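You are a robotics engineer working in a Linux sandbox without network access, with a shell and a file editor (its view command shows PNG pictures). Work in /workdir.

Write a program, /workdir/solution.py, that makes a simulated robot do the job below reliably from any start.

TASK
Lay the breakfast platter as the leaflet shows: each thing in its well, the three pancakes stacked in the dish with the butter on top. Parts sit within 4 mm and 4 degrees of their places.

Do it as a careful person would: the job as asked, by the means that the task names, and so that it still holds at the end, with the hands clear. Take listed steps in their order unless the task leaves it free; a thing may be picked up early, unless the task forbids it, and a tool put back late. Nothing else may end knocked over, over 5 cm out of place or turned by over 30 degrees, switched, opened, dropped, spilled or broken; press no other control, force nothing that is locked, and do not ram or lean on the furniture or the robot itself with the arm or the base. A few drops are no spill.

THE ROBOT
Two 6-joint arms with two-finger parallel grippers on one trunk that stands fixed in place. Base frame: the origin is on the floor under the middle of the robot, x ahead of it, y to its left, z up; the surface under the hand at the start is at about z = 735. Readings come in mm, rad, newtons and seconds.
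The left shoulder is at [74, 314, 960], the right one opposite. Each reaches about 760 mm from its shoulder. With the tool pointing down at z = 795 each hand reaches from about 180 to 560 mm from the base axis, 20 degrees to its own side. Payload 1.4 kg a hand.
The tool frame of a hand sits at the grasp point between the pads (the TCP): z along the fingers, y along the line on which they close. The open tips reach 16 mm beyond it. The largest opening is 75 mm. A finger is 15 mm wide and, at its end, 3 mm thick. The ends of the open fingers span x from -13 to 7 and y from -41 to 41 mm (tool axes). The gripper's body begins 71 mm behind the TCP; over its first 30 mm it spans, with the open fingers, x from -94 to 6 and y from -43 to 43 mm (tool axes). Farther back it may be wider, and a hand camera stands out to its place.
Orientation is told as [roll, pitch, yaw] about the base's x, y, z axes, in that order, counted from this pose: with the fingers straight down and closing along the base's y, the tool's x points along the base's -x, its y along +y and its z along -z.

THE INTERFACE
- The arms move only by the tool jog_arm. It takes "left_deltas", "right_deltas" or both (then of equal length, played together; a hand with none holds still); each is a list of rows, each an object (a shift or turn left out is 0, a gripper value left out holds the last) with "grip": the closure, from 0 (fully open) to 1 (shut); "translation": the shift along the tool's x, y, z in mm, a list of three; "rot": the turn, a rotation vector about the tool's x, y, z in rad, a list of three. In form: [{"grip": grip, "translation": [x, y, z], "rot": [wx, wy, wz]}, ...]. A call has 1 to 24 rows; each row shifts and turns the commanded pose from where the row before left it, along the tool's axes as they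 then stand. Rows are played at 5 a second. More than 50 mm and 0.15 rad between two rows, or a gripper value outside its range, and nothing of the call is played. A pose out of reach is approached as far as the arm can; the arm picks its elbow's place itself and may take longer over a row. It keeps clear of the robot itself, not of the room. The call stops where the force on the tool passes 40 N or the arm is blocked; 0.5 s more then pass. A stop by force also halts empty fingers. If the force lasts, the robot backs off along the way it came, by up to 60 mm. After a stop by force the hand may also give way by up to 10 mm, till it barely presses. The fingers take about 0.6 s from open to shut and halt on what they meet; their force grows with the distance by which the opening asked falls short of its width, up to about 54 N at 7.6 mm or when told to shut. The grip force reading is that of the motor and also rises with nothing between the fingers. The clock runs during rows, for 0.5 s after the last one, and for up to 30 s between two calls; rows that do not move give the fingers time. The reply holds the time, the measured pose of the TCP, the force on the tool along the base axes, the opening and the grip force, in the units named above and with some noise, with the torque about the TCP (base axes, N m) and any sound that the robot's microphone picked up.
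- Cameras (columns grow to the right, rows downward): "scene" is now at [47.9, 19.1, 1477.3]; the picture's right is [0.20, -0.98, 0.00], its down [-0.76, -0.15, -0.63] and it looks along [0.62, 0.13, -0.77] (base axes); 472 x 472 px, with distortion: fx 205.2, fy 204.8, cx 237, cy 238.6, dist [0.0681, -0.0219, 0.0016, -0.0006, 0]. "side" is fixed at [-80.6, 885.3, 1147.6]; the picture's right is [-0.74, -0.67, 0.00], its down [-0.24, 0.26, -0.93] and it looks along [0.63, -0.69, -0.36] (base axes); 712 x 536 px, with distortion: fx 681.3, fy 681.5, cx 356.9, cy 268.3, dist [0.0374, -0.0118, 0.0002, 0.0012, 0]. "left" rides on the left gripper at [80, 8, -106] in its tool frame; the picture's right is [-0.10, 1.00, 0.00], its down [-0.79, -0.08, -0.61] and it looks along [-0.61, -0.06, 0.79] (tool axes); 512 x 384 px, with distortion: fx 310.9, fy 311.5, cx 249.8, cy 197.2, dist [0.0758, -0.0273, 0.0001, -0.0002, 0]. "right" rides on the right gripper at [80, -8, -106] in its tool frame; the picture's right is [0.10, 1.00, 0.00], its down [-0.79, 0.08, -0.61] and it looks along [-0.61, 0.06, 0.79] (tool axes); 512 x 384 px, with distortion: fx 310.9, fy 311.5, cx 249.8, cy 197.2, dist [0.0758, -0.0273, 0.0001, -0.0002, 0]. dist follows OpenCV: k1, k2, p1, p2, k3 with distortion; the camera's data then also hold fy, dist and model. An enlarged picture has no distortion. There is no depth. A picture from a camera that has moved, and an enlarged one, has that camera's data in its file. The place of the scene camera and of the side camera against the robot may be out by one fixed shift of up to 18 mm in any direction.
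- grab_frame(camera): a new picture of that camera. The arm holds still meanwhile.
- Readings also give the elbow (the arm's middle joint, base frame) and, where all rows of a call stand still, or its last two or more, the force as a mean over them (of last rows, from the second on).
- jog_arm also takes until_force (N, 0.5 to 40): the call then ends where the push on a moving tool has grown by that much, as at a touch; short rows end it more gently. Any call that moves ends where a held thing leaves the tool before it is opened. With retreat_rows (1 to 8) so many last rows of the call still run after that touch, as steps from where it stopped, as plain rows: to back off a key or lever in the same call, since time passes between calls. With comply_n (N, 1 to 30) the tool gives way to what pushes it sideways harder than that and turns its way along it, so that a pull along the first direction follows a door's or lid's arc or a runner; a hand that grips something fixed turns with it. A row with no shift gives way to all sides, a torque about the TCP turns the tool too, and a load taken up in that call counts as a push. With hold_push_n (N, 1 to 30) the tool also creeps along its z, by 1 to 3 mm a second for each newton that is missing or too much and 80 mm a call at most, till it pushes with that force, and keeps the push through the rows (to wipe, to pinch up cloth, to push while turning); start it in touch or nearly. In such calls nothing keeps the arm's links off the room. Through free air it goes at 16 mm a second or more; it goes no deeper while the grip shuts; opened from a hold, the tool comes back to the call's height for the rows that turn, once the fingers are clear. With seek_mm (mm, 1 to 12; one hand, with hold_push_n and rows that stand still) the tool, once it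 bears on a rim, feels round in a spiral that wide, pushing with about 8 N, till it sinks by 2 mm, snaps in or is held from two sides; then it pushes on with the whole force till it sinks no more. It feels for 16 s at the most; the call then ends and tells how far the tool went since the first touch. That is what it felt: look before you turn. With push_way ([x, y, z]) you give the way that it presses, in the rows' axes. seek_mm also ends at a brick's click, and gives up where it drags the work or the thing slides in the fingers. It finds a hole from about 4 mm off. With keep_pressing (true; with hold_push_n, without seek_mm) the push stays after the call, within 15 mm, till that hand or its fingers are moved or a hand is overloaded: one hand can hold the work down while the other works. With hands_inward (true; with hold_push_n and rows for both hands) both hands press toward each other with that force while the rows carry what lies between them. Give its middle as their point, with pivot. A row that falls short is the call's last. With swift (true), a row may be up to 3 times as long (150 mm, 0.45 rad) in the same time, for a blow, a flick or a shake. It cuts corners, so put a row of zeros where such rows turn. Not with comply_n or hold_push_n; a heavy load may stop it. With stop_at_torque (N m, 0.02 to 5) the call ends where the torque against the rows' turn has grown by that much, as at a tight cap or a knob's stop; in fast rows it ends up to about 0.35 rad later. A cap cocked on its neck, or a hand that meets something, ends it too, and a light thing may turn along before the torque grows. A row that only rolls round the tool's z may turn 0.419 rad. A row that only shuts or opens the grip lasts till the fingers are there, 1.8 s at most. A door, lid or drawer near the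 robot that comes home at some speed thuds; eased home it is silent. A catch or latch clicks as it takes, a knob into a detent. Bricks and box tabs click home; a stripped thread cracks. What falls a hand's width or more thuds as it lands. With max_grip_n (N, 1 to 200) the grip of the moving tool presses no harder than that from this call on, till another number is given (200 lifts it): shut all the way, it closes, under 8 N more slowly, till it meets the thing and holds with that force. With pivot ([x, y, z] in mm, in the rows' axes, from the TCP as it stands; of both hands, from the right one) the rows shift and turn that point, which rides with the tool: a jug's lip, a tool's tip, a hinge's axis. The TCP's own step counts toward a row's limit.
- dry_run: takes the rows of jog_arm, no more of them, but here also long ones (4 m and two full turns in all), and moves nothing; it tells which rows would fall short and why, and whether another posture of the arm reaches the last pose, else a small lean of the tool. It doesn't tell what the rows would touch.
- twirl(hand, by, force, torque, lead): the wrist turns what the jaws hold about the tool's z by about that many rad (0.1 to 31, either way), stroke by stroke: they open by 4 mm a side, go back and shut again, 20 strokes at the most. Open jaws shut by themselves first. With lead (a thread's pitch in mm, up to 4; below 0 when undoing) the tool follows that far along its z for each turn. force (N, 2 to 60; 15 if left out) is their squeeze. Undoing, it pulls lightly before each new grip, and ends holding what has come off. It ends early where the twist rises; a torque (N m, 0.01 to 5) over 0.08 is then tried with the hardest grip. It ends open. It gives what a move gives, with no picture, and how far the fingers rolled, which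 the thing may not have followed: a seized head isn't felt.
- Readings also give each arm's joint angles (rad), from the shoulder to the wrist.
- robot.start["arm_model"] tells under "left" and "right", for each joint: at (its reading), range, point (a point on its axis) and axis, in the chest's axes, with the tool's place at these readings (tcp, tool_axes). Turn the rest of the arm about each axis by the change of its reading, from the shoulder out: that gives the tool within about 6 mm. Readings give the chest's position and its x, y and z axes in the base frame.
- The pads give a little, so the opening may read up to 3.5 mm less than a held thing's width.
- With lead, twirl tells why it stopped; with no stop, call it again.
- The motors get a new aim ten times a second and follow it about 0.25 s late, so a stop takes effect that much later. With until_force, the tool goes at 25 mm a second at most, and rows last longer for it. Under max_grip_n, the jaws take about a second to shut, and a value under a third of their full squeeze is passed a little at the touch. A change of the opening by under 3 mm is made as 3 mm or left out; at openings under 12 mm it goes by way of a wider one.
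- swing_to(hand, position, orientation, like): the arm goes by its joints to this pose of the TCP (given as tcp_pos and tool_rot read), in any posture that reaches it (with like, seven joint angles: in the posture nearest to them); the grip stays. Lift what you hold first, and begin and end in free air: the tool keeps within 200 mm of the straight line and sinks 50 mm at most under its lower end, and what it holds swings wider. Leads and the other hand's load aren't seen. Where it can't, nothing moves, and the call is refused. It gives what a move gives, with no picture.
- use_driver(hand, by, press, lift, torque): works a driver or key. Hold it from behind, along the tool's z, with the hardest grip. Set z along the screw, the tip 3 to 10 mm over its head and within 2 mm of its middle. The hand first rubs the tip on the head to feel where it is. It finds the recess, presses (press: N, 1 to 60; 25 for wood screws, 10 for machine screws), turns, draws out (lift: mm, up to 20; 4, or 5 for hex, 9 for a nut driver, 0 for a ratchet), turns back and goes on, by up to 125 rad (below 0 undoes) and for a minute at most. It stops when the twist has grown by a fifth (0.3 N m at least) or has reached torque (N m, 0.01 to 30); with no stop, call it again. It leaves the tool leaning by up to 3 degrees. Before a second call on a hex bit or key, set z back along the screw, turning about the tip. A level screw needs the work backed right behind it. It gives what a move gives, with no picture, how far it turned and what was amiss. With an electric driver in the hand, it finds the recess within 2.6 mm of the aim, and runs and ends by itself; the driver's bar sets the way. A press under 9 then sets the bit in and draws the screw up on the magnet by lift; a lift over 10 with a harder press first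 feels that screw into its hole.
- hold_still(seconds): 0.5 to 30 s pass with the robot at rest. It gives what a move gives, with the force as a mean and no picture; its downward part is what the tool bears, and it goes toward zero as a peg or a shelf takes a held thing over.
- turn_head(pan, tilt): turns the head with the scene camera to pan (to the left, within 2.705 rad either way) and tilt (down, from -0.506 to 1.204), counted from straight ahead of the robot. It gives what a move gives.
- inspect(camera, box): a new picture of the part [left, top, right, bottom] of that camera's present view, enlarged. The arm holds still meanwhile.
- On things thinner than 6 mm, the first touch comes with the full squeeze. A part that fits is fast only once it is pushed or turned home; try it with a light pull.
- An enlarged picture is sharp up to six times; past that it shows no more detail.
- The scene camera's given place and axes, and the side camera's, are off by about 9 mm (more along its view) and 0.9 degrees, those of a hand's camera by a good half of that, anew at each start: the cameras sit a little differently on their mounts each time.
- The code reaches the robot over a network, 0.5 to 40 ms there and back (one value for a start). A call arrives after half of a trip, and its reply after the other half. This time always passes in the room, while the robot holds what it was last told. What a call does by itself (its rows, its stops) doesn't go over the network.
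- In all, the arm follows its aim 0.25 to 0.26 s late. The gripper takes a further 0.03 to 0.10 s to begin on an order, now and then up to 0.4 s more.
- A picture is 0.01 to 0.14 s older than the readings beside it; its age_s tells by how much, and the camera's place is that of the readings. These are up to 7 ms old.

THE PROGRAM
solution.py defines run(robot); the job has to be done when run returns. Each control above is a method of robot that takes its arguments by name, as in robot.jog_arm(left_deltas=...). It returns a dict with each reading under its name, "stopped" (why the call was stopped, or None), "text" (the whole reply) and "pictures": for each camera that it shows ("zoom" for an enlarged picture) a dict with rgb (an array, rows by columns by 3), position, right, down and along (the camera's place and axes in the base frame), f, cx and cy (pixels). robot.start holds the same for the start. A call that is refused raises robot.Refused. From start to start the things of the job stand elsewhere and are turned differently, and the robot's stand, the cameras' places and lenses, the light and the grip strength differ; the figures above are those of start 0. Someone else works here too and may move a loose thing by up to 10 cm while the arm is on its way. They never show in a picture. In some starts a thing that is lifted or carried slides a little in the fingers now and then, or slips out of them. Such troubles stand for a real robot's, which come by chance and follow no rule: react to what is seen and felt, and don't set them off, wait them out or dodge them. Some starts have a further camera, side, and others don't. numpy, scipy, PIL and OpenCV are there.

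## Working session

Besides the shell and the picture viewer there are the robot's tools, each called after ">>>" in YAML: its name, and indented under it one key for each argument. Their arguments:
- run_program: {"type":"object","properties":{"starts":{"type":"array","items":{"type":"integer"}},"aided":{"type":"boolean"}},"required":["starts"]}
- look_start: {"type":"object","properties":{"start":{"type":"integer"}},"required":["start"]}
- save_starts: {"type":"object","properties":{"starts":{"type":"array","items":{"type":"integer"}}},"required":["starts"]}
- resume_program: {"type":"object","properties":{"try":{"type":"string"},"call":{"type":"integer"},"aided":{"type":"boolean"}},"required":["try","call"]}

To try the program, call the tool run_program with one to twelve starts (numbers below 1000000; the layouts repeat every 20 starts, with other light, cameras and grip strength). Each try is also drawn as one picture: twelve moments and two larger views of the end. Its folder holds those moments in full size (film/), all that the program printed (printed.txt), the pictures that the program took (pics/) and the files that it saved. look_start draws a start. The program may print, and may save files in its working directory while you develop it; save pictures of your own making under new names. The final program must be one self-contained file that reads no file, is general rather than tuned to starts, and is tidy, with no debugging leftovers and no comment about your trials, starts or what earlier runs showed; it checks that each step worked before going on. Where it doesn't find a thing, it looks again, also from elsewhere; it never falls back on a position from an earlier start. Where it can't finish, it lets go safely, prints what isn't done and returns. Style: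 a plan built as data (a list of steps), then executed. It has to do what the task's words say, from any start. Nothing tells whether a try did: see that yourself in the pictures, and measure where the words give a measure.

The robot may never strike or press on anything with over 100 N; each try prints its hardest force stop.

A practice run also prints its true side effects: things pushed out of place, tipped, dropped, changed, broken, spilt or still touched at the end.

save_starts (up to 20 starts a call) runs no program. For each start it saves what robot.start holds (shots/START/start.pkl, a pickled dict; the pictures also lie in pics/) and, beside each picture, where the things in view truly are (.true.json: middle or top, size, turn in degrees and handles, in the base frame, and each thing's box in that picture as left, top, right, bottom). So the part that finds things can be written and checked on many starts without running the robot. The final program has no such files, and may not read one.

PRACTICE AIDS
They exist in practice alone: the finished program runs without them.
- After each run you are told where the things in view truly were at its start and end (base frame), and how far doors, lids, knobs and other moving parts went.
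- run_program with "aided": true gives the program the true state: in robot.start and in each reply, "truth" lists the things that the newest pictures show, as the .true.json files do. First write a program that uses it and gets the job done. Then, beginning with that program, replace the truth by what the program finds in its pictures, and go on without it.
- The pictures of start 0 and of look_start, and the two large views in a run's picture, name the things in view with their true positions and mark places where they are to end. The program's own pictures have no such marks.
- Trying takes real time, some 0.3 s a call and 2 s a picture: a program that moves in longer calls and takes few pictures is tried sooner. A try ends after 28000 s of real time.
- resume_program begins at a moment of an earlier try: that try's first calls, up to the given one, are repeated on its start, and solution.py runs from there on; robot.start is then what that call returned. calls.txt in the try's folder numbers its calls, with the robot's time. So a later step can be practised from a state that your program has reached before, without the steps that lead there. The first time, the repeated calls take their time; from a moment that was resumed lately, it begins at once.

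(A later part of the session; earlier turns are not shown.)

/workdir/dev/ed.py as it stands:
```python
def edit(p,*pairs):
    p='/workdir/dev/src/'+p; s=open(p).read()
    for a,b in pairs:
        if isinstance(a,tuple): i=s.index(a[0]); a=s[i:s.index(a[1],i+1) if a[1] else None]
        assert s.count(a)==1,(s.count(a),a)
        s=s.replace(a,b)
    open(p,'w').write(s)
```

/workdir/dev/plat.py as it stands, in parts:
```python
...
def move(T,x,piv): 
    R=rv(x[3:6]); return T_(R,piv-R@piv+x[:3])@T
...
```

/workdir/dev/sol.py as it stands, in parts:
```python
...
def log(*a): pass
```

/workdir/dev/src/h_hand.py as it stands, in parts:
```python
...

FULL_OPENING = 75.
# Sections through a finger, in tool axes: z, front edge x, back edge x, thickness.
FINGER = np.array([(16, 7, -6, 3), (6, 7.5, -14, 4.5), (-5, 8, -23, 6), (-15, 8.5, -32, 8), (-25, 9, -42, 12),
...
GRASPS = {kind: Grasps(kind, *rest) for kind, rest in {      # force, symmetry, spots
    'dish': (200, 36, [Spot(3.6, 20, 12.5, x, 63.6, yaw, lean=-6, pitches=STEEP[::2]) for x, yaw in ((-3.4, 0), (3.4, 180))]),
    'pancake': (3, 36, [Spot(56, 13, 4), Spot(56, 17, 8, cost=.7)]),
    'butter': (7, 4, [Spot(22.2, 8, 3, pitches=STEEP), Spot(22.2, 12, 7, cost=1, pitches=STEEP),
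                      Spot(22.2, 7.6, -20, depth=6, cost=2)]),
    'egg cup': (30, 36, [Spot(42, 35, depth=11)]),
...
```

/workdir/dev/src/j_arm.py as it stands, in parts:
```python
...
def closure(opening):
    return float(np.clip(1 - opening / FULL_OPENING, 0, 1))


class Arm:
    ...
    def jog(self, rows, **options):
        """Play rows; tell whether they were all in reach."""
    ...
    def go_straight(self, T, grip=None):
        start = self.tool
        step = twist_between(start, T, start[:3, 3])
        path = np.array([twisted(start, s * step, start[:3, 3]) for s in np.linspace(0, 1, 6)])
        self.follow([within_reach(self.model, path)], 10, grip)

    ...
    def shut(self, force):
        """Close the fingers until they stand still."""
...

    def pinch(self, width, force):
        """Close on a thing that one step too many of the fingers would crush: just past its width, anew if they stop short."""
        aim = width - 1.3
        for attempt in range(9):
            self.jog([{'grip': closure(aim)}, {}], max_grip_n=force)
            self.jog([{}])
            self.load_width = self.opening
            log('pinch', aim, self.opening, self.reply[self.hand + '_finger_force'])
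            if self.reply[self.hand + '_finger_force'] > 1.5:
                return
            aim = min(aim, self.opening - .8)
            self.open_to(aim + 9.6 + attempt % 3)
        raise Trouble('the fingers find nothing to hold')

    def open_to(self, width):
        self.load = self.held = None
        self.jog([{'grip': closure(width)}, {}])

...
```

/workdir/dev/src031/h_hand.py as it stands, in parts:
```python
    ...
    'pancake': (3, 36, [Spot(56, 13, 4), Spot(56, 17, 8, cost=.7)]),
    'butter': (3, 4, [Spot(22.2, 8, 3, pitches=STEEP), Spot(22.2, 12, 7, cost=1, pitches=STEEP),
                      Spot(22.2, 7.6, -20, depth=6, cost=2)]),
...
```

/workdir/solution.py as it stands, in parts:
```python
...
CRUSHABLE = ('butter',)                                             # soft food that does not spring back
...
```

```bash
cd /workdir; sed -n 1,330p dev/src/l_job.py
```

```text
# ---------------------------------------------------------------- doing the job

HEAD_TILT = 1.05
LEFT_KINDS = ('dish', 'pancake', 'butter', 'egg cup', 'egg')    # for these, a search by hand begins on the left
ROUNDS, TRIES = 3, 14
MOST_LEEWAY = 3.7       # mm and degrees
# Where to try for a close fit, in mm along and across the fingers' pads; there is a new look before each round.
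PECKS = ([(0, 0), (0, 0)], [(0, 0), (1.5, 0), (-1.5, 0)], [(0, 0), (0, 1.5), (0, -1.5)],
         [(2, 2), (-2, -2), (-2, 2), (2, -2), (0, 0)])
PADS = np.array([0, 0, 8.])


class Job:
    def __init__(self, robot):
        self.robot, self.world, self.head = robot, None, np.eye(4)
        self.arms = {hand: Arm(robot, hand) for hand in SIDES}
        self.models = {hand: arm.model for hand, arm in self.arms.items()}
        self.steps = [replace(step) for step in PLAN]

    # -- getting ready

    def park(self, arm):
        if not arm.parked:
            side = SIDES[arm.hand]
            T = arm.model.base() @ pose(rot_z(.9 * side) @ DOWN, (220, 540 * side, 980))
            if self.world is None:
                arm.follow([crossing(arm.model, arm.tool, T, False)])
            else:
                arm.travel(T, Room(self.world), margin=25)
            arm.parked = True

    def use(self, hand):
        """Hand out an arm, with the other one out of its way."""
        self.park(next(arm for arm in self.arms.values() if arm.hand != hand))
        return self.arms[hand]

    def overview(self):
        """The whole table in one sharp picture from the head."""
        for arm in self.arms.values():
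            self.park(arm)
        lens = self.robot.start['pictures']['scene']
        size = int(.62 * lens['f'])
        corners = [(int(lens['cx'] + i * (size - 4)), int(lens['cy'] + .42 * lens['f'] - j * (size - 4)))
                   for j in (1, 1.6) for i in (-1.5, -.5, .5)]
        view = mosaic([View(self.robot.inspect(camera='scene', box=[u, v, u + size, v + size])['pictures']['zoom'], 'scene')
                       for u, v in corners])
        view.pose, view.slack = self.head @ view.told, 1.5
        return view

    def prepare(self):
        self.robot.turn_head(pan=0., tilt=HEAD_TILT)
        for _ in range(3):
            view = self.overview()
            fit = fit_platter(view, search_platter(view, pose(p=(430, 0, PLATTER_TOP)), 200, 15 * DEG), (6, 4, 3, 2, 1.5, 1, 1))
            if fit.match[0] > .7:
                break
        else:
            raise Trouble('the platter is not to be seen')
        centre = view.on_plane(view.project(fit.pose[:3, 3]), PLATTER_TOP)
        self.world = world = World(pose(rot_z(heading(fit.pose)), centre))
        self.head = world.platter @ inverse(fit.pose)
        view.pose = self.head @ view.told
        world.slab.pose = shifted(world.slab.pose, view.pose[:3, 3] - view.told[:3, 3])
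        world.wood['scene'] = wood_tone(view, world.platter)
        world.find_boards(view)
        world.find_leaflet(view)
        world.things = sorted((Thing(step.kind) for step in self.steps), key=lambda thing: list(LOOKS).index(thing.kind))
        for thing in world.things:
            self.spot(thing, view)
        world.find_clutter(view)
        for hand in SIDES:
            self.calibrate(self.use(hand))
        world.slab.pose = pose(p=SLAB_CENTRE + np.mean([model.values[0, :3] for model in self.models.values()], 0))
        for thing in world.things:
            if thing.pose is None:
                with suppress(Trouble):
                    self.find(thing)

    def calibrate(self, arm, count=10):
        """Learn the arm's errors from pictures of the platter, taken in postures as unlike as can be."""
        world, room = self.world, Room(self.world)
        spots = apply(world.platter, np.array([(0., 0, 0), (-40, 90, 0), (-40, -90, 0), (40, 90, 0), (40, -90, 0)]))
        options = [viewpoints(arm.model, room, spot, 265, tilts((0, 1), (18, 6), (36, 10)), 45) for spot in spots]
        T, q, cost = (np.concatenate(column) for column in zip(*options))
        q, novelty, waiting, tones = q * (2, 1.5, 1, 1, 1.5, .7), 2 - cost + T[:, 2, 2] * -.1, [], []
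        for _ in range(count + 6):
            chosen = novelty.argmax()
            novelty = np.minimum(novelty, np.linalg.norm(q - q[chosen], axis=1) - .3 * cost)
            novelty[chosen] = -np.inf
            arm.travel(T[chosen], room, FULL_OPENING, 45)
            waiting.append((arm.look(), arm.joints, arm.aim - arm.joints))
            for sighting in waiting[::-1]:
                view, joints, drive = sighting
                view.pose = arm.model.tool(joints, drive) @ arm.model.mount()
                view.blockers = []
                fit = fit_platter(view, search_platter(view, world.platter, 60, 9 * DEG), (8, 6, 5, 4, 3, 2, 1.5, 1, .7))
                if fit.match[0] < .75 or fit.sight[0] < .2:
                    break
                waiting.pop()
                tones.append(wood_tone(view, fit.pose))
                log('cal', arm.hand, fit.pose[:3, 3] - world.platter[:3, 3])
                lever = np.eye(6)
                lever[:3, 3:] = np.cross(np.eye(3), view.pose[:3, 3] - fit.pose[:3, 3])
                arm.model.learn(joints, drive, world.platter @ inverse(fit.pose) @ view.pose, lever.T @ fit.information @ lever)
            if len(tones) >= count:
                break
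        if len(tones) < 5:
            raise Trouble(f'the {arm.hand} camera does not make out the platter')
        world.wood[arm.hand] = np.median(tones, 0)

    # -- finding and measuring

    def spot(self, thing, view):
        """Search a picture for a lost thing."""
        world = self.world
        world.mark_wells(view)
        fit = world.search(thing, view)
        if fit is not None and fit.grade > .3:
            fit = world.refine(thing, fit.pose, [view])
        log('spot', thing.kind, fit)
        far = view.camera == 'scene'
        if fit is not None and fit.grade > (FOUND if far else CLEAR):
            view.slack = 2.
            thing.pose, thing.views = fit.pose, [view]
            thing.mirages += [fit.pose[:3, 3]] * far
            if world.near_seat(thing, fit.pose):
                with suppress(Trouble):
                    self.study(thing)

    def survey(self):
        """See from the head whether all is where it is thought to be; look closer at what is not, and search for what is lost."""
        world, view = self.world, self.overview()
        fit = self.platter_in(view)
        if fit is not None:
            self.follow_platter(fit.pose)
            view.pose = world.platter @ inverse(fit.pose) @ view.pose
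        world.mark_wells(view)
        steady = []
        for thing in sorted(world.others(), key=lambda thing: -thing.pose[2, 3]):
            before = thing.pose
            if not any(other in steady for other in world.upon(thing)) and not world.confirms(thing, view):
                with suppress(Trouble):
                    thing.views = []
                    self.study(thing)
            if thing.pose is not None and np.linalg.norm((thing.pose - before)[:3, 3]) < 3:
                steady.append(thing)
        for thing in world.things:
            if thing.pose is None:
                self.spot(thing, view)

    def find(self, thing):
        """Look for a lost thing from the head, then with the hands' cameras, nearest to where it last was first."""
        self.survey()
        x, y = self.world.platter[:2, 3]
        spots = [np.array([max(x + dx, 200), y + dy, BOARD_TOP]) for dx in (-170, 10, 170) for dy in range(-450, 451, 180)]
        origin = np.array([0, y + (400 if thing.kind in LEFT_KINDS else -400), 0])
        if thing.last_seen is not None:
            origin = thing.last_seen
            spots.append(origin)
        for spot in sorted(spots, key=lambda spot: np.linalg.norm((spot - origin)[:2])):
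            if thing.pose is None:
                with suppress(Trouble):
                    self.spot(thing, self.look_at(np.r_[spot[:2], BOARD_TOP], 300))
        if thing.pose is None:
            thing.mirages = []
            raise Hopeless(f'the {thing.kind} is nowhere to be seen')

    def look_at(self, point, distance, thing=None, unlike=()):
        """A hand's picture of a point or a thing: from above, or from a direction unlike those of some earlier pictures."""
        world, room, best = self.world, Room(self.world), (np.inf,)
        leans = np.array(tilts((0, 1), (15, 6), (30, 10), (45, 12), (58, 14)))
        ways = leans[:, :, 2]
        costs = 3 * (np.max([(ways @ unit(view.pose[:3, 3] - point)) ** 2 for view in unlike], 0) if unlike else 1 - ways[:, 2])
        if thing is not None:
            surface = apply(thing.pose, thing.shape.points[:60])
            costs += [-6 * unhidden(eye, surface, world.hiding(eye, point, thing.shape.radius, thing)).mean()
                      for eye in point + distance * ways]
        for hand, arm in self.arms.items():
            T, _, cost = viewpoints(arm.model, room, point, distance, leans)
            cost += .6 * arm.parked + costs[(((T @ arm.model.mount())[:, :3, 3] - point) @ ways.T).argmax(1)]
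            if len(cost) and cost.min() < best[0]:
                best = (cost.min(), hand, T[cost.argmin()])
        if not np.isfinite(best[0]):
            raise Trouble('no camera can get there')
        arm = self.use(best[1])
        arm.travel(best[2], room, FULL_OPENING)
        view = arm.look()
        self.anchor(arm, view)
        return view

    def platter_in(self, view):
        """The fit of the platter in a picture; None if too little of it shows."""
        world, reaches = self.world, (5, 4, 3, 2, 1.5, 1, .7)
        hiding = view.blockers + [thing.triangles() for thing in world.others() if world.on_platter(thing.pose, 60)]
        if view.sees(apply(world.platter, PLATTER_EDGES[0]), hiding).sum() < 30:
            return None
        fit = fit_platter(view, world.platter, reaches, hiding, lambda T: pull_toward(T, world.platter, 2.5, .25 * DEG))
        if fit.match[0] > .55:
            return fit
        start = search_platter(view, world.platter, 110, 21 * DEG)
        other = fit_platter(view, start, reaches, view.blockers, lambda T: pull_toward(T, start, 3, .6 * DEG))
        log('platter?', fit.match, other.match, (other.pose - world.platter)[:3, 3])
        return other if other.match[0] > .7 else None

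    def follow_platter(self, T):
        change = twist_between(self.world.platter, T, T[:3, 3])
        log('anchor', change[:3], change[3:] / DEG)
        if np.linalg.norm(change[:2]) > 5 or abs(change[5]) > 1.2 * DEG:
            self.world.move_platter(T)

    def anchor(self, arm, view):
        """Where a hand's picture shows the platter, let that correct the hand's pose, or the platter's if it has moved."""
        fit = self.platter_in(view)
        if fit is not None:
            self.follow_platter(fit.pose)
            correction = self.world.platter @ inverse(fit.pose)
            arm.offset, view.pose = correction @ arm.offset, correction @ view.pose
            view.blockers = [apply(correction, triangles) for triangles in view.blockers]
            if arm.load is not None:
                arm.load.pose = arm.tool @ arm.held

    def measure(self, thing, view):
        """Bring a thing's pose up to date with a hand's picture of it."""
        world = self.world
        world.mark_wells(view)
        fit = world.locate(thing, view)
        if fit.sight[0] < .2:
            return
        views = thing.views[-2:] + [view]
        joint = world.refine(thing, fit.pose, views)
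        if len(views) > 1 and (joint.match[-1] < fit.match[0] - .15 or min(joint.match) < .4):
            views = [view]
            joint = world.refine(thing, fit.pose, views)
        log('measure', thing, joint)
        if fit.grade < .4 or max(fit.grade, joint.grade) < world.least_grade(thing, joint.pose):
            log('missing', thing, fit)
            world.miss(thing)
            raise Trouble(f'the {thing.kind} is not where it was')
        view.slack = .5 if world.on_platter(joint.pose) else 1.5
        thing.pose, thing.views, thing.hidden = joint.pose, views, False

    def study(self, thing):
        """Measure a thing from two sides; it takes three to tell which way an egg points."""
        distance = 140 + 2 * max(thing.shape.radius / 1.5, 25)
        for _ in range(3):
            if sum(view.camera != 'scene' for view in thing.views) < (3 if thing.kind == 'egg' else 2):
                self.measure(thing, self.look_at(thing.pose[:3, 3], distance, thing, thing.views))

    def measure_held(self, arm, view):
        """Measure how the load sits in the fingers."""
        world, thing, tool, expected = self.world, arm.load, arm.tool, arm.load.pose
        pads, axes = apply(tool, PADS), tool[:3, :3]
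        shape = thing.shape.squeezed(arm.held[1, :3], min((arm.opening + 1) / 56, 1)) if thing.kind in SQUASH else thing.shape
        world.mark_wells(view)

        def fit_from(start, give):
            def prior(T):
                leeway = np.array([1.5 * give, .8, .8 * give, DEG, 2.5 * DEG * give, DEG])
                weights, lever = np.kron(np.eye(2), axes.T) / leeway[:, None], np.eye(6)
                lever[:3, 3:] = np.cross(np.eye(3), T[:3, 3] - pads)
                return weights @ lever, weights @ twist_between(T, start, pads)
            return world.fit(thing, start, [view], (4, 3, 2, 1.5, 1, 1), prior, shape, fussy=.15)

        def between_pads(T):
            x, y, z = apply(inverse(tool) @ T, shape.points).T
            return ((np.abs(x) < 6) & (np.abs(y) > arm.opening / 2 - 1.5) & (np.abs(z) < 14)).any()

        def evidence(fit):
            uv = view.project(outline(shape, fit.pose, view, view.blockers, 400)[0])
            return fit.contrast * len(np.unique(uv // 6, axis=0)) ** .6 * fit.colour ** .3
        fit = fit_from(expected, .8)
        if fit.merit < 1.2 and thing.kind not in RIVALS:
            slips = [twisted(expected, np.r_[-z * UP, axes[:, 1] * a * DEG], pads)
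                     for z in range(0, 29, 5) for a in range(-24, 25, 12)]
            others = [fit_from(T, 2.) for T in slips if between_pads(T)]
            other = max((other for other in others if between_pads(other.pose)), key=evidence, default=fit)
            fit = other if evidence(other) > 1.22 * evidence(fit) else fit
        log('held', thing, fit, twist_between(expected, fit.pose, pads)[:3] @ axes, twist_between(expected, fit.pose, pads)[3:] @ axes / DEG)
        if fit.grade > .3:
            thing.pose, arm.held = fit.pose, inverse(tool) @ fit.pose

    # -- moving things

    def below(self, step):
        """The step whose thing this step's thing rests on, if any."""
        earlier = [other for other in self.steps[:self.steps.index(step)] if other.well == step.well]
        return earlier[-1] if earlier else None

    def place_of(self, step):
        return self.world.platter @ step.seat

    def goal(self, step):
        """Where to let go: what goes into or onto another thing follows that thing's small offset."""
        T, below = shifted(self.place_of(step), step.let_go * UP), self.below(step)
        if below is not None:
            share = .5 if step.well == 'dish' else 1.
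            T = shifted(T, share * (below.thing.pose - self.place_of(below))[:3, 3] * (1, 1, 0))
        return T

    def error(self, step):
        """How far a step's thing is from its place: a shift in mm and a turn in degrees."""
        T, place = step.thing.pose, self.place_of(step)
        if step.kind in ('napkin', 'pancake'):
            angle = np.arccos(min(abs(T[:3, 2] @ place[:3, 2]), 1))
        else:
            angle = angle_between(T, place @ symmetries(step.kind, 360)).min()
        return (T - place)[:3, 3], angle / DEG

    def done(self, step):
        if step.thing is None or step.thing.pose is None or step.thing.hidden:
            return False
        shift, angle = self.error(step)
        return max(np.linalg.norm(shift), angle) < step.leeway

    def hover(self, arm, T, room, least, opening):
        """A pose above T at which the hand is clear of everything."""
        for height in range(least, 200, 10):
            above = within_reach(arm.model, shifted(T, height * way_out(T)))
            if room.hand_gap(arm.hand, posture(arm.model, above)[0], above, opening, 6) > 10:
                break
        return above

    def approach(self, thing, step):
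        """Plan a move, and look at its thing from over the grasp until the plan stands; None if no move is needed after all."""
        world, ready = self.world, None
        for _ in range(5):
            if thing.kind == 'egg':
                self.study(thing)
```

```bash
cd /workdir; sed -n 330,580p dev/src/l_job.py; cat dev/hook.py dev/shuttle.py
```

```text
                self.study(thing)
            if thing is step.thing and self.done(step):
                return None
            move = plan_move(world, self.models, thing, self.goal(step) if thing is step.thing else None, ready)
            arm, T = self.use(move.hand), thing.pose @ move.grasp
            if ready and ready[0] == move.hand and arm.near(T, .3, 30):
                return move
            room = Room(world)
            arm.travel(self.hover(arm, T, room, 55, FULL_OPENING), room, FULL_OPENING)
            view, ready = arm.look(), (move.hand, arm.tool)
            if world.on_platter(thing.pose):
                self.anchor(arm, view)
            self.measure(thing, view)
        raise Trouble(f'no steady view of the {thing.kind}')

    def pick(self, thing, move):
        """Close the fingers on a thing and lift it; return the tool's pose at the grasp."""
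        world, arm, T = self.world, self.arms[move.hand], thing.pose @ move.grasp
        room, q = Room(world, thing), posture(arm.model, T)[0]
        choices = [(min(move.width + spare, FULL_OPENING), margin) for spare, margin in ((22, 6), (18, 3), (13, 2), (9, 2))]
        opening = next((width for width, margin in choices if room.hand_gap(arm.hand, q, T, width, margin) > .8), move.width + 7)
        world.failures.append((arm.hand, T))
        above = self.hover(arm, T, Room(world), 20, opening)
        arm.go_straight(above, closure(opening))
        arm.settle(above, PADS, within(1.5, 5, 2.5), 3)
        arm.go_straight(shifted(T, 2 * way_out(T)))
        miss = arm.settle(T, PADS, within(1, 1, 1.5), 10)
        if np.linalg.norm(miss) > 5:
            raise Trouble(f'the fingers did not get down around the {thing.kind}')
        if thing.kind in CRUSHABLE:
            arm.pinch(move.width, GRASPS[thing.kind].force)
        else:
            arm.shut(GRASPS[thing.kind].force)
        log('pick', thing.kind, move.hand, move.final, 'tilt', np.arccos(-T[2, 2]) / DEG, 'open', opening, 'miss', miss, 'opening', arm.opening, arm.reply[arm.hand + '_finger_force'])
        thing.views, thing.mirages = [], []
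        if not -SQUASH.get(thing.kind, min(5.5, .65 * move.width)) < arm.opening - move.width < 6:
            raise Trouble(f'the fingers did not close on the {thing.kind} as expected')
        off, T = inverse(arm.tool) @ T, arm.tool
        arm.load, arm.held = thing, pose(rot_y(turn_of(off)[1]), off[:3, 3] * (1, 0, 1)) @ move.held
        arm.rise(25)
        world.failures.pop()
        return T

    def release_pose(self, arm, target, room, steady):
        """The tool's pose that brings the load to a target, or to just above it.

        The load is turned as suits the arm best, and if `steady`, as little as may be.
        """
        T = target @ symmetries(arm.load.kind, 72) @ inverse(arm.held)
        T = np.concatenate([shifted(T, lift * UP) for lift in (0, 1.5, 3, 5)])
        cost = strain(arm.model, T, arm.opening, room) + 1.5 * (T[:, 2, 3] - T[0, 2, 3])
        cost += steady * np.minimum(4 * angle_between(arm.tool, T), 2)
        if not np.isfinite(cost).any():
            raise Trouble(f'the {arm.load.kind} cannot be put there the way it is held')
        return T[cost.argmin()]

    def deliver(self, arm, target, step=None):
        """Carry the load to a resting place or to a step's goal, measure how it hangs over that, and set it down."""
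        looks, rounds = 0, list(PECKS)
        for _ in range(6 + 2 * len(PECKS)):
            room = Room(self.world, arm.load)
            T = self.release_pose(arm, self.goal(step) if step else target, room, looks > 0)
            depth = max(step.sinks - (T @ arm.held - self.place_of(step))[2, 3], 0) if step else 0
            if not (looks and arm.near(T, .2, 20)):
                arm.travel(shifted(T, (SLIDE + 8) * UP), room)
                looks = 1
            elif looks == 1 and step:
                arm.go_straight(shifted(T, (depth + 7) * UP))
                looks = 2
            elif self.lower(arm, T, depth, rounds.pop(0)) or not rounds:
                return
            else:
                arm.go_straight(shifted(T, (depth + 9) * UP))
            view = arm.look()
            self.anchor(arm, view)
            self.measure_held(arm, view)
        raise Trouble(f'the {arm.load.kind} does not stay put in the fingers')

    def lower(self, arm, T, depth, pecks):
        """Lower the load until the tool is at T, which takes it `depth` mm into a close fit; tell whether it got past the rim."""
        load = apply(T @ arm.held, arm.load.shape.vertices)
        foot = apply(inverse(T), np.r_[(T @ arm.held)[:2, 3], load[:, 2].min()])
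        across = unit(T[:3, 1] * (1, 1, 0))
        leeway = within(.6, 1, .8 if arm.load.shape.radius > 60 else 1.5)
        self.world.failures.append((arm.hand, T))
        if arm.miss(T, foot)[2] < -depth - 14:
            arm.go_straight(shifted(T, (depth + 6) * UP))
        for x, y in pecks:
            aim = shifted(T, x * np.cross(across, UP) + y * across)
            miss = arm.settle(shifted(aim, max(depth - 1, 0) * UP), foot, leeway, 16, hover=(3, 9))
            if np.linalg.norm(miss) > 4:
                raise Trouble(f'the {arm.load.kind} does not get over its place')
            log('above', miss)
            miss = arm.set_down(aim, foot)
            log('down', miss, depth)
            home = miss[2] > -.6 * depth or depth < 3
            if home:
                break
        self.world.failures.pop()
        return home

    def put(self, move, step, origin, grasp):
        """Set the load down as planned; failing that, back where it came from. Then let go and see where it is."""
        arm, thing = self.arms[move.hand], self.arms[move.hand].load
        for target, goal_of in ((move.target, step if move.final else None), (origin, None)):
            try:
                self.deliver(arm, target, goal_of)
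                break
            except Trouble as trouble:
                if arm.load is None:
                    raise
                print(f'{step.kind}: {trouble}')
                self.world.failures.append((arm.hand, grasp))
                arm.rise(20)
        else:
            arm.travel(shifted(grasp, 25 * UP), Room(self.world, thing))
            arm.go_straight(grasp)
        self.let_go(arm)
        view = arm.look()
        self.anchor(arm, view)
        self.measure(thing, view)
        if move.final:
            step.leeway = min(step.leeway + .3, MOST_LEEWAY)
            self.study(thing)

    def let_go(self, arm):
        """Open the fingers as far as there is room, and take the hand up and away."""
        thing, T, width = arm.load, arm.tool, max(arm.opening, GRASPS[arm.load.kind].width.min())
        thing.pose, room = T @ arm.held, Room(self.world, thing)
        spare = next((spare for spare in (16, 12, 8)
                      if room.hand_gap(arm.hand, arm.q, shifted(T, 2 * UP), width + spare, 2) > .8), 6)
        arm.open_to(max(width + spare, 13))
        log('opened', spare, (arm.tool - T)[:3, 3])
        arm.go_straight(self.hover(arm, T, Room(self.world), 70 if thing.shape.radius > 60 else 55, FULL_OPENING))
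        arm.open_to(FULL_OPENING)

    def in_the_way(self, step):
        """The topmost thing, if any, that lies on this step's thing or on its place."""
        earlier = [other.thing for other in self.steps[:self.steps.index(step)] if other.well == step.well or self.done(other)]
        thing, found = step.thing, []
        for T, level in ((thing.pose, thing.pose[2, 3]), (self.place_of(step), 0)):
            covered = np.zeros(GRID.shape[0] * GRID.shape[1], bool)
            covered[cells(apply(T, thing.shape.points))] = True
            found += [other for other in self.world.others(thing) if other not in earlier
                      and other.pose[2, 3] > level and covered[cells(other.points())].sum() > 120]
        return max(found, key=lambda other: other.pose[2, 3], default=None)

    def neighbour(self, thing):
        """The nearest thing, if any, that may keep the hand from a thing and is not in its place yet."""
        placed = [step.thing for step in self.steps if self.done(step)]
        distances = {other: np.linalg.norm((other.pose - thing.pose)[:2, 3]) - other.shape.radius
                     for other in self.world.others(thing) if other not in placed}
        return min((other for other in distances if distances[other] < 100), key=distances.get, default=None)

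    def assign(self, step):
        """Give a step the nearest thing of its kind that no earlier step has. A lost one counts as near: it may be in the way."""
        taken, place = [other.thing for other in self.steps[:self.steps.index(step)]], self.place_of(step)
        free = [thing for thing in self.world.things if thing.kind == step.kind and thing not in taken]
        step.thing = min(free, key=lambda thing: 10 if thing.pose is None else np.linalg.norm((thing.pose - place)[:3, 3]))
        step.thing.seat = step.seat

    def next_step(self):
        """The first step that is not done, or no longer, and that can be tried."""
        for step in self.steps:
            self.assign(step)
            below = self.below(step)
            if self.done(step):
                step.leeway = MOST_LEEWAY
            elif step.tries > 0 and (below is None or self.done(below)):
                return step
        return None

    def work_on(self, step):
        """Search for a step's thing, clear the way for it, or move it toward its place."""
        thing = step.thing
        step.tries -= 1
        try:
            if thing.pose is None:
                self.find(thing)
                return
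            thing = self.in_the_way(step) or (step.dead_ends > 1 and self.neighbour(thing)) or thing
            step.dead_ends = min(step.dead_ends, 1) if thing is step.thing else 0
            move = self.approach(thing, step)
            if move is not None:
                origin = thing.pose
                self.put(move, step, origin, self.pick(thing, move))
            log('error', step.kind, *self.error(step))
        except Trouble as trouble:
            print(f'{step.kind}: {trouble}')
            self.recover()
            if isinstance(trouble, Hopeless):
                step.tries, step.dead_ends, step.leeway = step.tries - 2, step.dead_ends + 1, MOST_LEEWAY
                self.look_again(thing)

    def look_again(self, thing):
        """Measure a thing and what is around it afresh; if no hand's camera gets to see it, it counts as lost."""
        if thing.pose is None:
            return
        thing.views = []
        with suppress(Trouble):
            self.study(thing)
            self.survey()
        if thing.pose is not None and not thing.views:
            thing.lose()

    def recover(self):
        """Free the hands and bring them into open air; a load is first lowered onto what is under it."""
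        for arm in self.arms.values():
            if not arm.parked:
                with suppress(Trouble):
                    if arm.load is not None:
                        thing, bottom = arm.load, apply(arm.tool @ arm.held, arm.load.shape.points)
                        arm.go_straight(shifted(arm.tool, -max(Room(self.world, thing).gap(bottom, 0), 0) * UP))
                        thing.pose = arm.tool @ arm.held
                with suppress(Trouble):
                    arm.open_to(min(arm.opening + 14, FULL_OPENING))
                    arm.rise(60)

    def lay(self):
        """Go through the plan, and again if a look at the whole shows that something is amiss."""
        for _ in range(ROUNDS):
            for step in self.steps:
                step.tries = TRIES
            for step in iter(self.next_step, None):
                self.work_on(step)
            with suppress(Trouble):
                self.survey()
            if all(self.done(step) for step in self.steps):
                break

    def finish(self):
        """Take the hands clear, and tell how the job stands."""
        with suppress(self.robot.Refused):
            self.recover()
        for arm in self.arms.values():
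            with suppress(Trouble, self.robot.Refused):
                self.park(arm)
        undone = [step.kind for step in self.steps if not self.done(step)]
        print('Not in its place: ' + ', '.join(undone) if undone else 'The platter is laid.')


def run(robot):
    job = Job(robot)
    try:
        job.prepare()
        job.lay()
    except (Trouble, robot.Refused) as trouble:
        print(f'Giving up: {trouble}')
    job.finish()


# ---- dev hook
import pickle, time, traceback, sys
np.set_printoptions(precision=1, suppress=True, linewidth=220)
CALLS = []; LINES = []; REPLAY = False
def fmt(a):
    if isinstance(a, Thing): return a.kind
    if isinstance(a, Fit): return 'p%s z%s g%.2f m%s s%s' % (a.pose[:3, 3], np.array2string(a.pose[:3, 2], precision=2), a.grade, ','.join('%.2f' % x for x in a.match), ','.join('%.2f' % x for x in a.sight))
    if isinstance(a, (float, np.floating)): return '%.2f' % a
    if isinstance(a, tuple): return ' '.join(map(fmt, a))
    return str(a)
def log(*a): LINES.append('[%d] ' % len(CALLS) + ' '.join(map(fmt, a)))
_print = print
def print(*a): log('PRINT', *a); _print(*a)
class Spy:
    def __init__(s, robot): s.r = robot; s.start = robot.start; s.Refused = robot.Refused
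    def __getattr__(s, name):
        def call(**k):
            try: r = getattr(s.r, name)(**k)
            except s.r.Refused as e: CALLS.append((name, k, {'refused': str(e)})); raise
            d = dict(r); d['pictures'] = {c: dict(p, rgb=cv2.imencode('.png', np.ascontiguousarray(p['rgb']))[1]) for c, p in (r.get('pictures') or {}).items()}
            CALLS.append((name, k, d)); return r
        return call
_run = run
def run(robot):
    t0 = time.time()
    try: _run(Spy(robot))
    except Exception: log(traceback.format_exc()); _print(traceback.format_exc()[-900:])
    log('end', 'real %.0f' % (time.time() - t0), 'MB', __import__('resource').getrusage(0).ru_maxrss // 1024)
    if not REPLAY:
        pickle.dump((dict(robot.start), CALLS), open('calls.pkl', 'wb')); open('log.txt', 'w').write('\n'.join(LINES) + '\n')

# ---- dev: move the butter about
def _lay(s):
    step = s.steps[0]; s.assign(step)
    b = next(t for t in s.world.things if t.kind == 'butter')
    for i in range(18):
        try:
            if b.pose is None: s.find(b)
            move = s.approach(b, step); origin = b.pose
            s.put(move, step, origin, s.pick(b, move))
        except Trouble as t: print(t); s.recover()
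    s.steps = []
Job.lay = _lay
```

```bash
cd /workdir/dev; cat > /tmp/e1.py <<'EOF'
from ed import edit
edit('j_arm.py', (("    def pinch(self, width, force):", "    def open_to(self, width):"),
'''    def prime(self, width, opening):
        """A gentle grip closes in steps. Open the fingers so that one ends just within a thing's width, as one more would crush."""
        opening += (width - 1.5 - opening) % GRIP_STEP
        for attempt in range(6):
            for spare in (5 + .7 * attempt, .1):
                self.jog([{'grip': closure(opening + spare)}, {}], max_grip_n=200)
            log('prime', opening, self.opening)
            if abs(self.opening - opening) < .4:
                break

'''))
EOF
cat ed.py; grep -n "CRUSHABLE" src/*.py
```

```text
def edit(p,*pairs):
    p='/workdir/dev/src/'+p; s=open(p).read()
    for a,b in pairs:
        if isinstance(a,tuple): i=s.index(a[0]); a=s[i:s.index(a[1],i+1) if a[1] else None]
        assert s.count(a)==1,(s.count(a),a)
        s=s.replace(a,b)
    open(p,'w').write(s)
src/c_parts.py:81:CRUSHABLE = ('butter',)                                             # soft food that does not spring back
src/l_job.py:359:        if thing.kind in CRUSHABLE:
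```

```bash
cd /workdir/dev; cat > /tmp/e1.py <<'EOF'
import sys; sys.path.insert(0,'/workdir/dev')
from ed import edit
edit('j_arm.py', (("    def pinch(self, width, force):", "    def open_to(self, width):"),
'''    def prime(self, width, opening):
        """A gentle grip closes in steps: open so that one of them ends just within a thing's width, as one more would crush."""
        opening += (width - 1.5 - opening) % GRIP_STEP
        for attempt in range(6):
            for spare in (5 + .7 * attempt, .1):
                self.jog([{'grip': closure(opening + spare)}, {}], max_grip_n=200)
            log('prime', opening, self.opening)
            if abs(self.opening - opening) < .4:
                break

'''))
edit('l_job.py', ('''        if thing.kind in CRUSHABLE:
            arm.pinch(move.width, GRASPS[thing.kind].force)
        else:
            arm.shut(GRASPS[thing.kind].force)
''', '''        arm.shut(GRASPS[thing.kind].force)
'''), ('''        arm.go_straight(above, closure(opening))
''', '''        arm.go_straight(above, closure(opening))
        if thing.kind in CRUSHABLE:
            arm.prime(move.width, opening)
'''))
edit('h_hand.py', ("'butter': (7, 4,", "'butter': (3, 4,"), ("FULL_OPENING = 75.\n", "FULL_OPENING, GRIP_STEP = 75., 3.\n"))
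EOF
python /tmp/e1.py; bash build.sh hook.py shuttle.py; grep -n "prime" ../solution.py
```

```text
1809:    def prime(self, width, opening):
1815:            log('prime', opening, self.opening)
2226:            arm.prime(move.width, opening)
```

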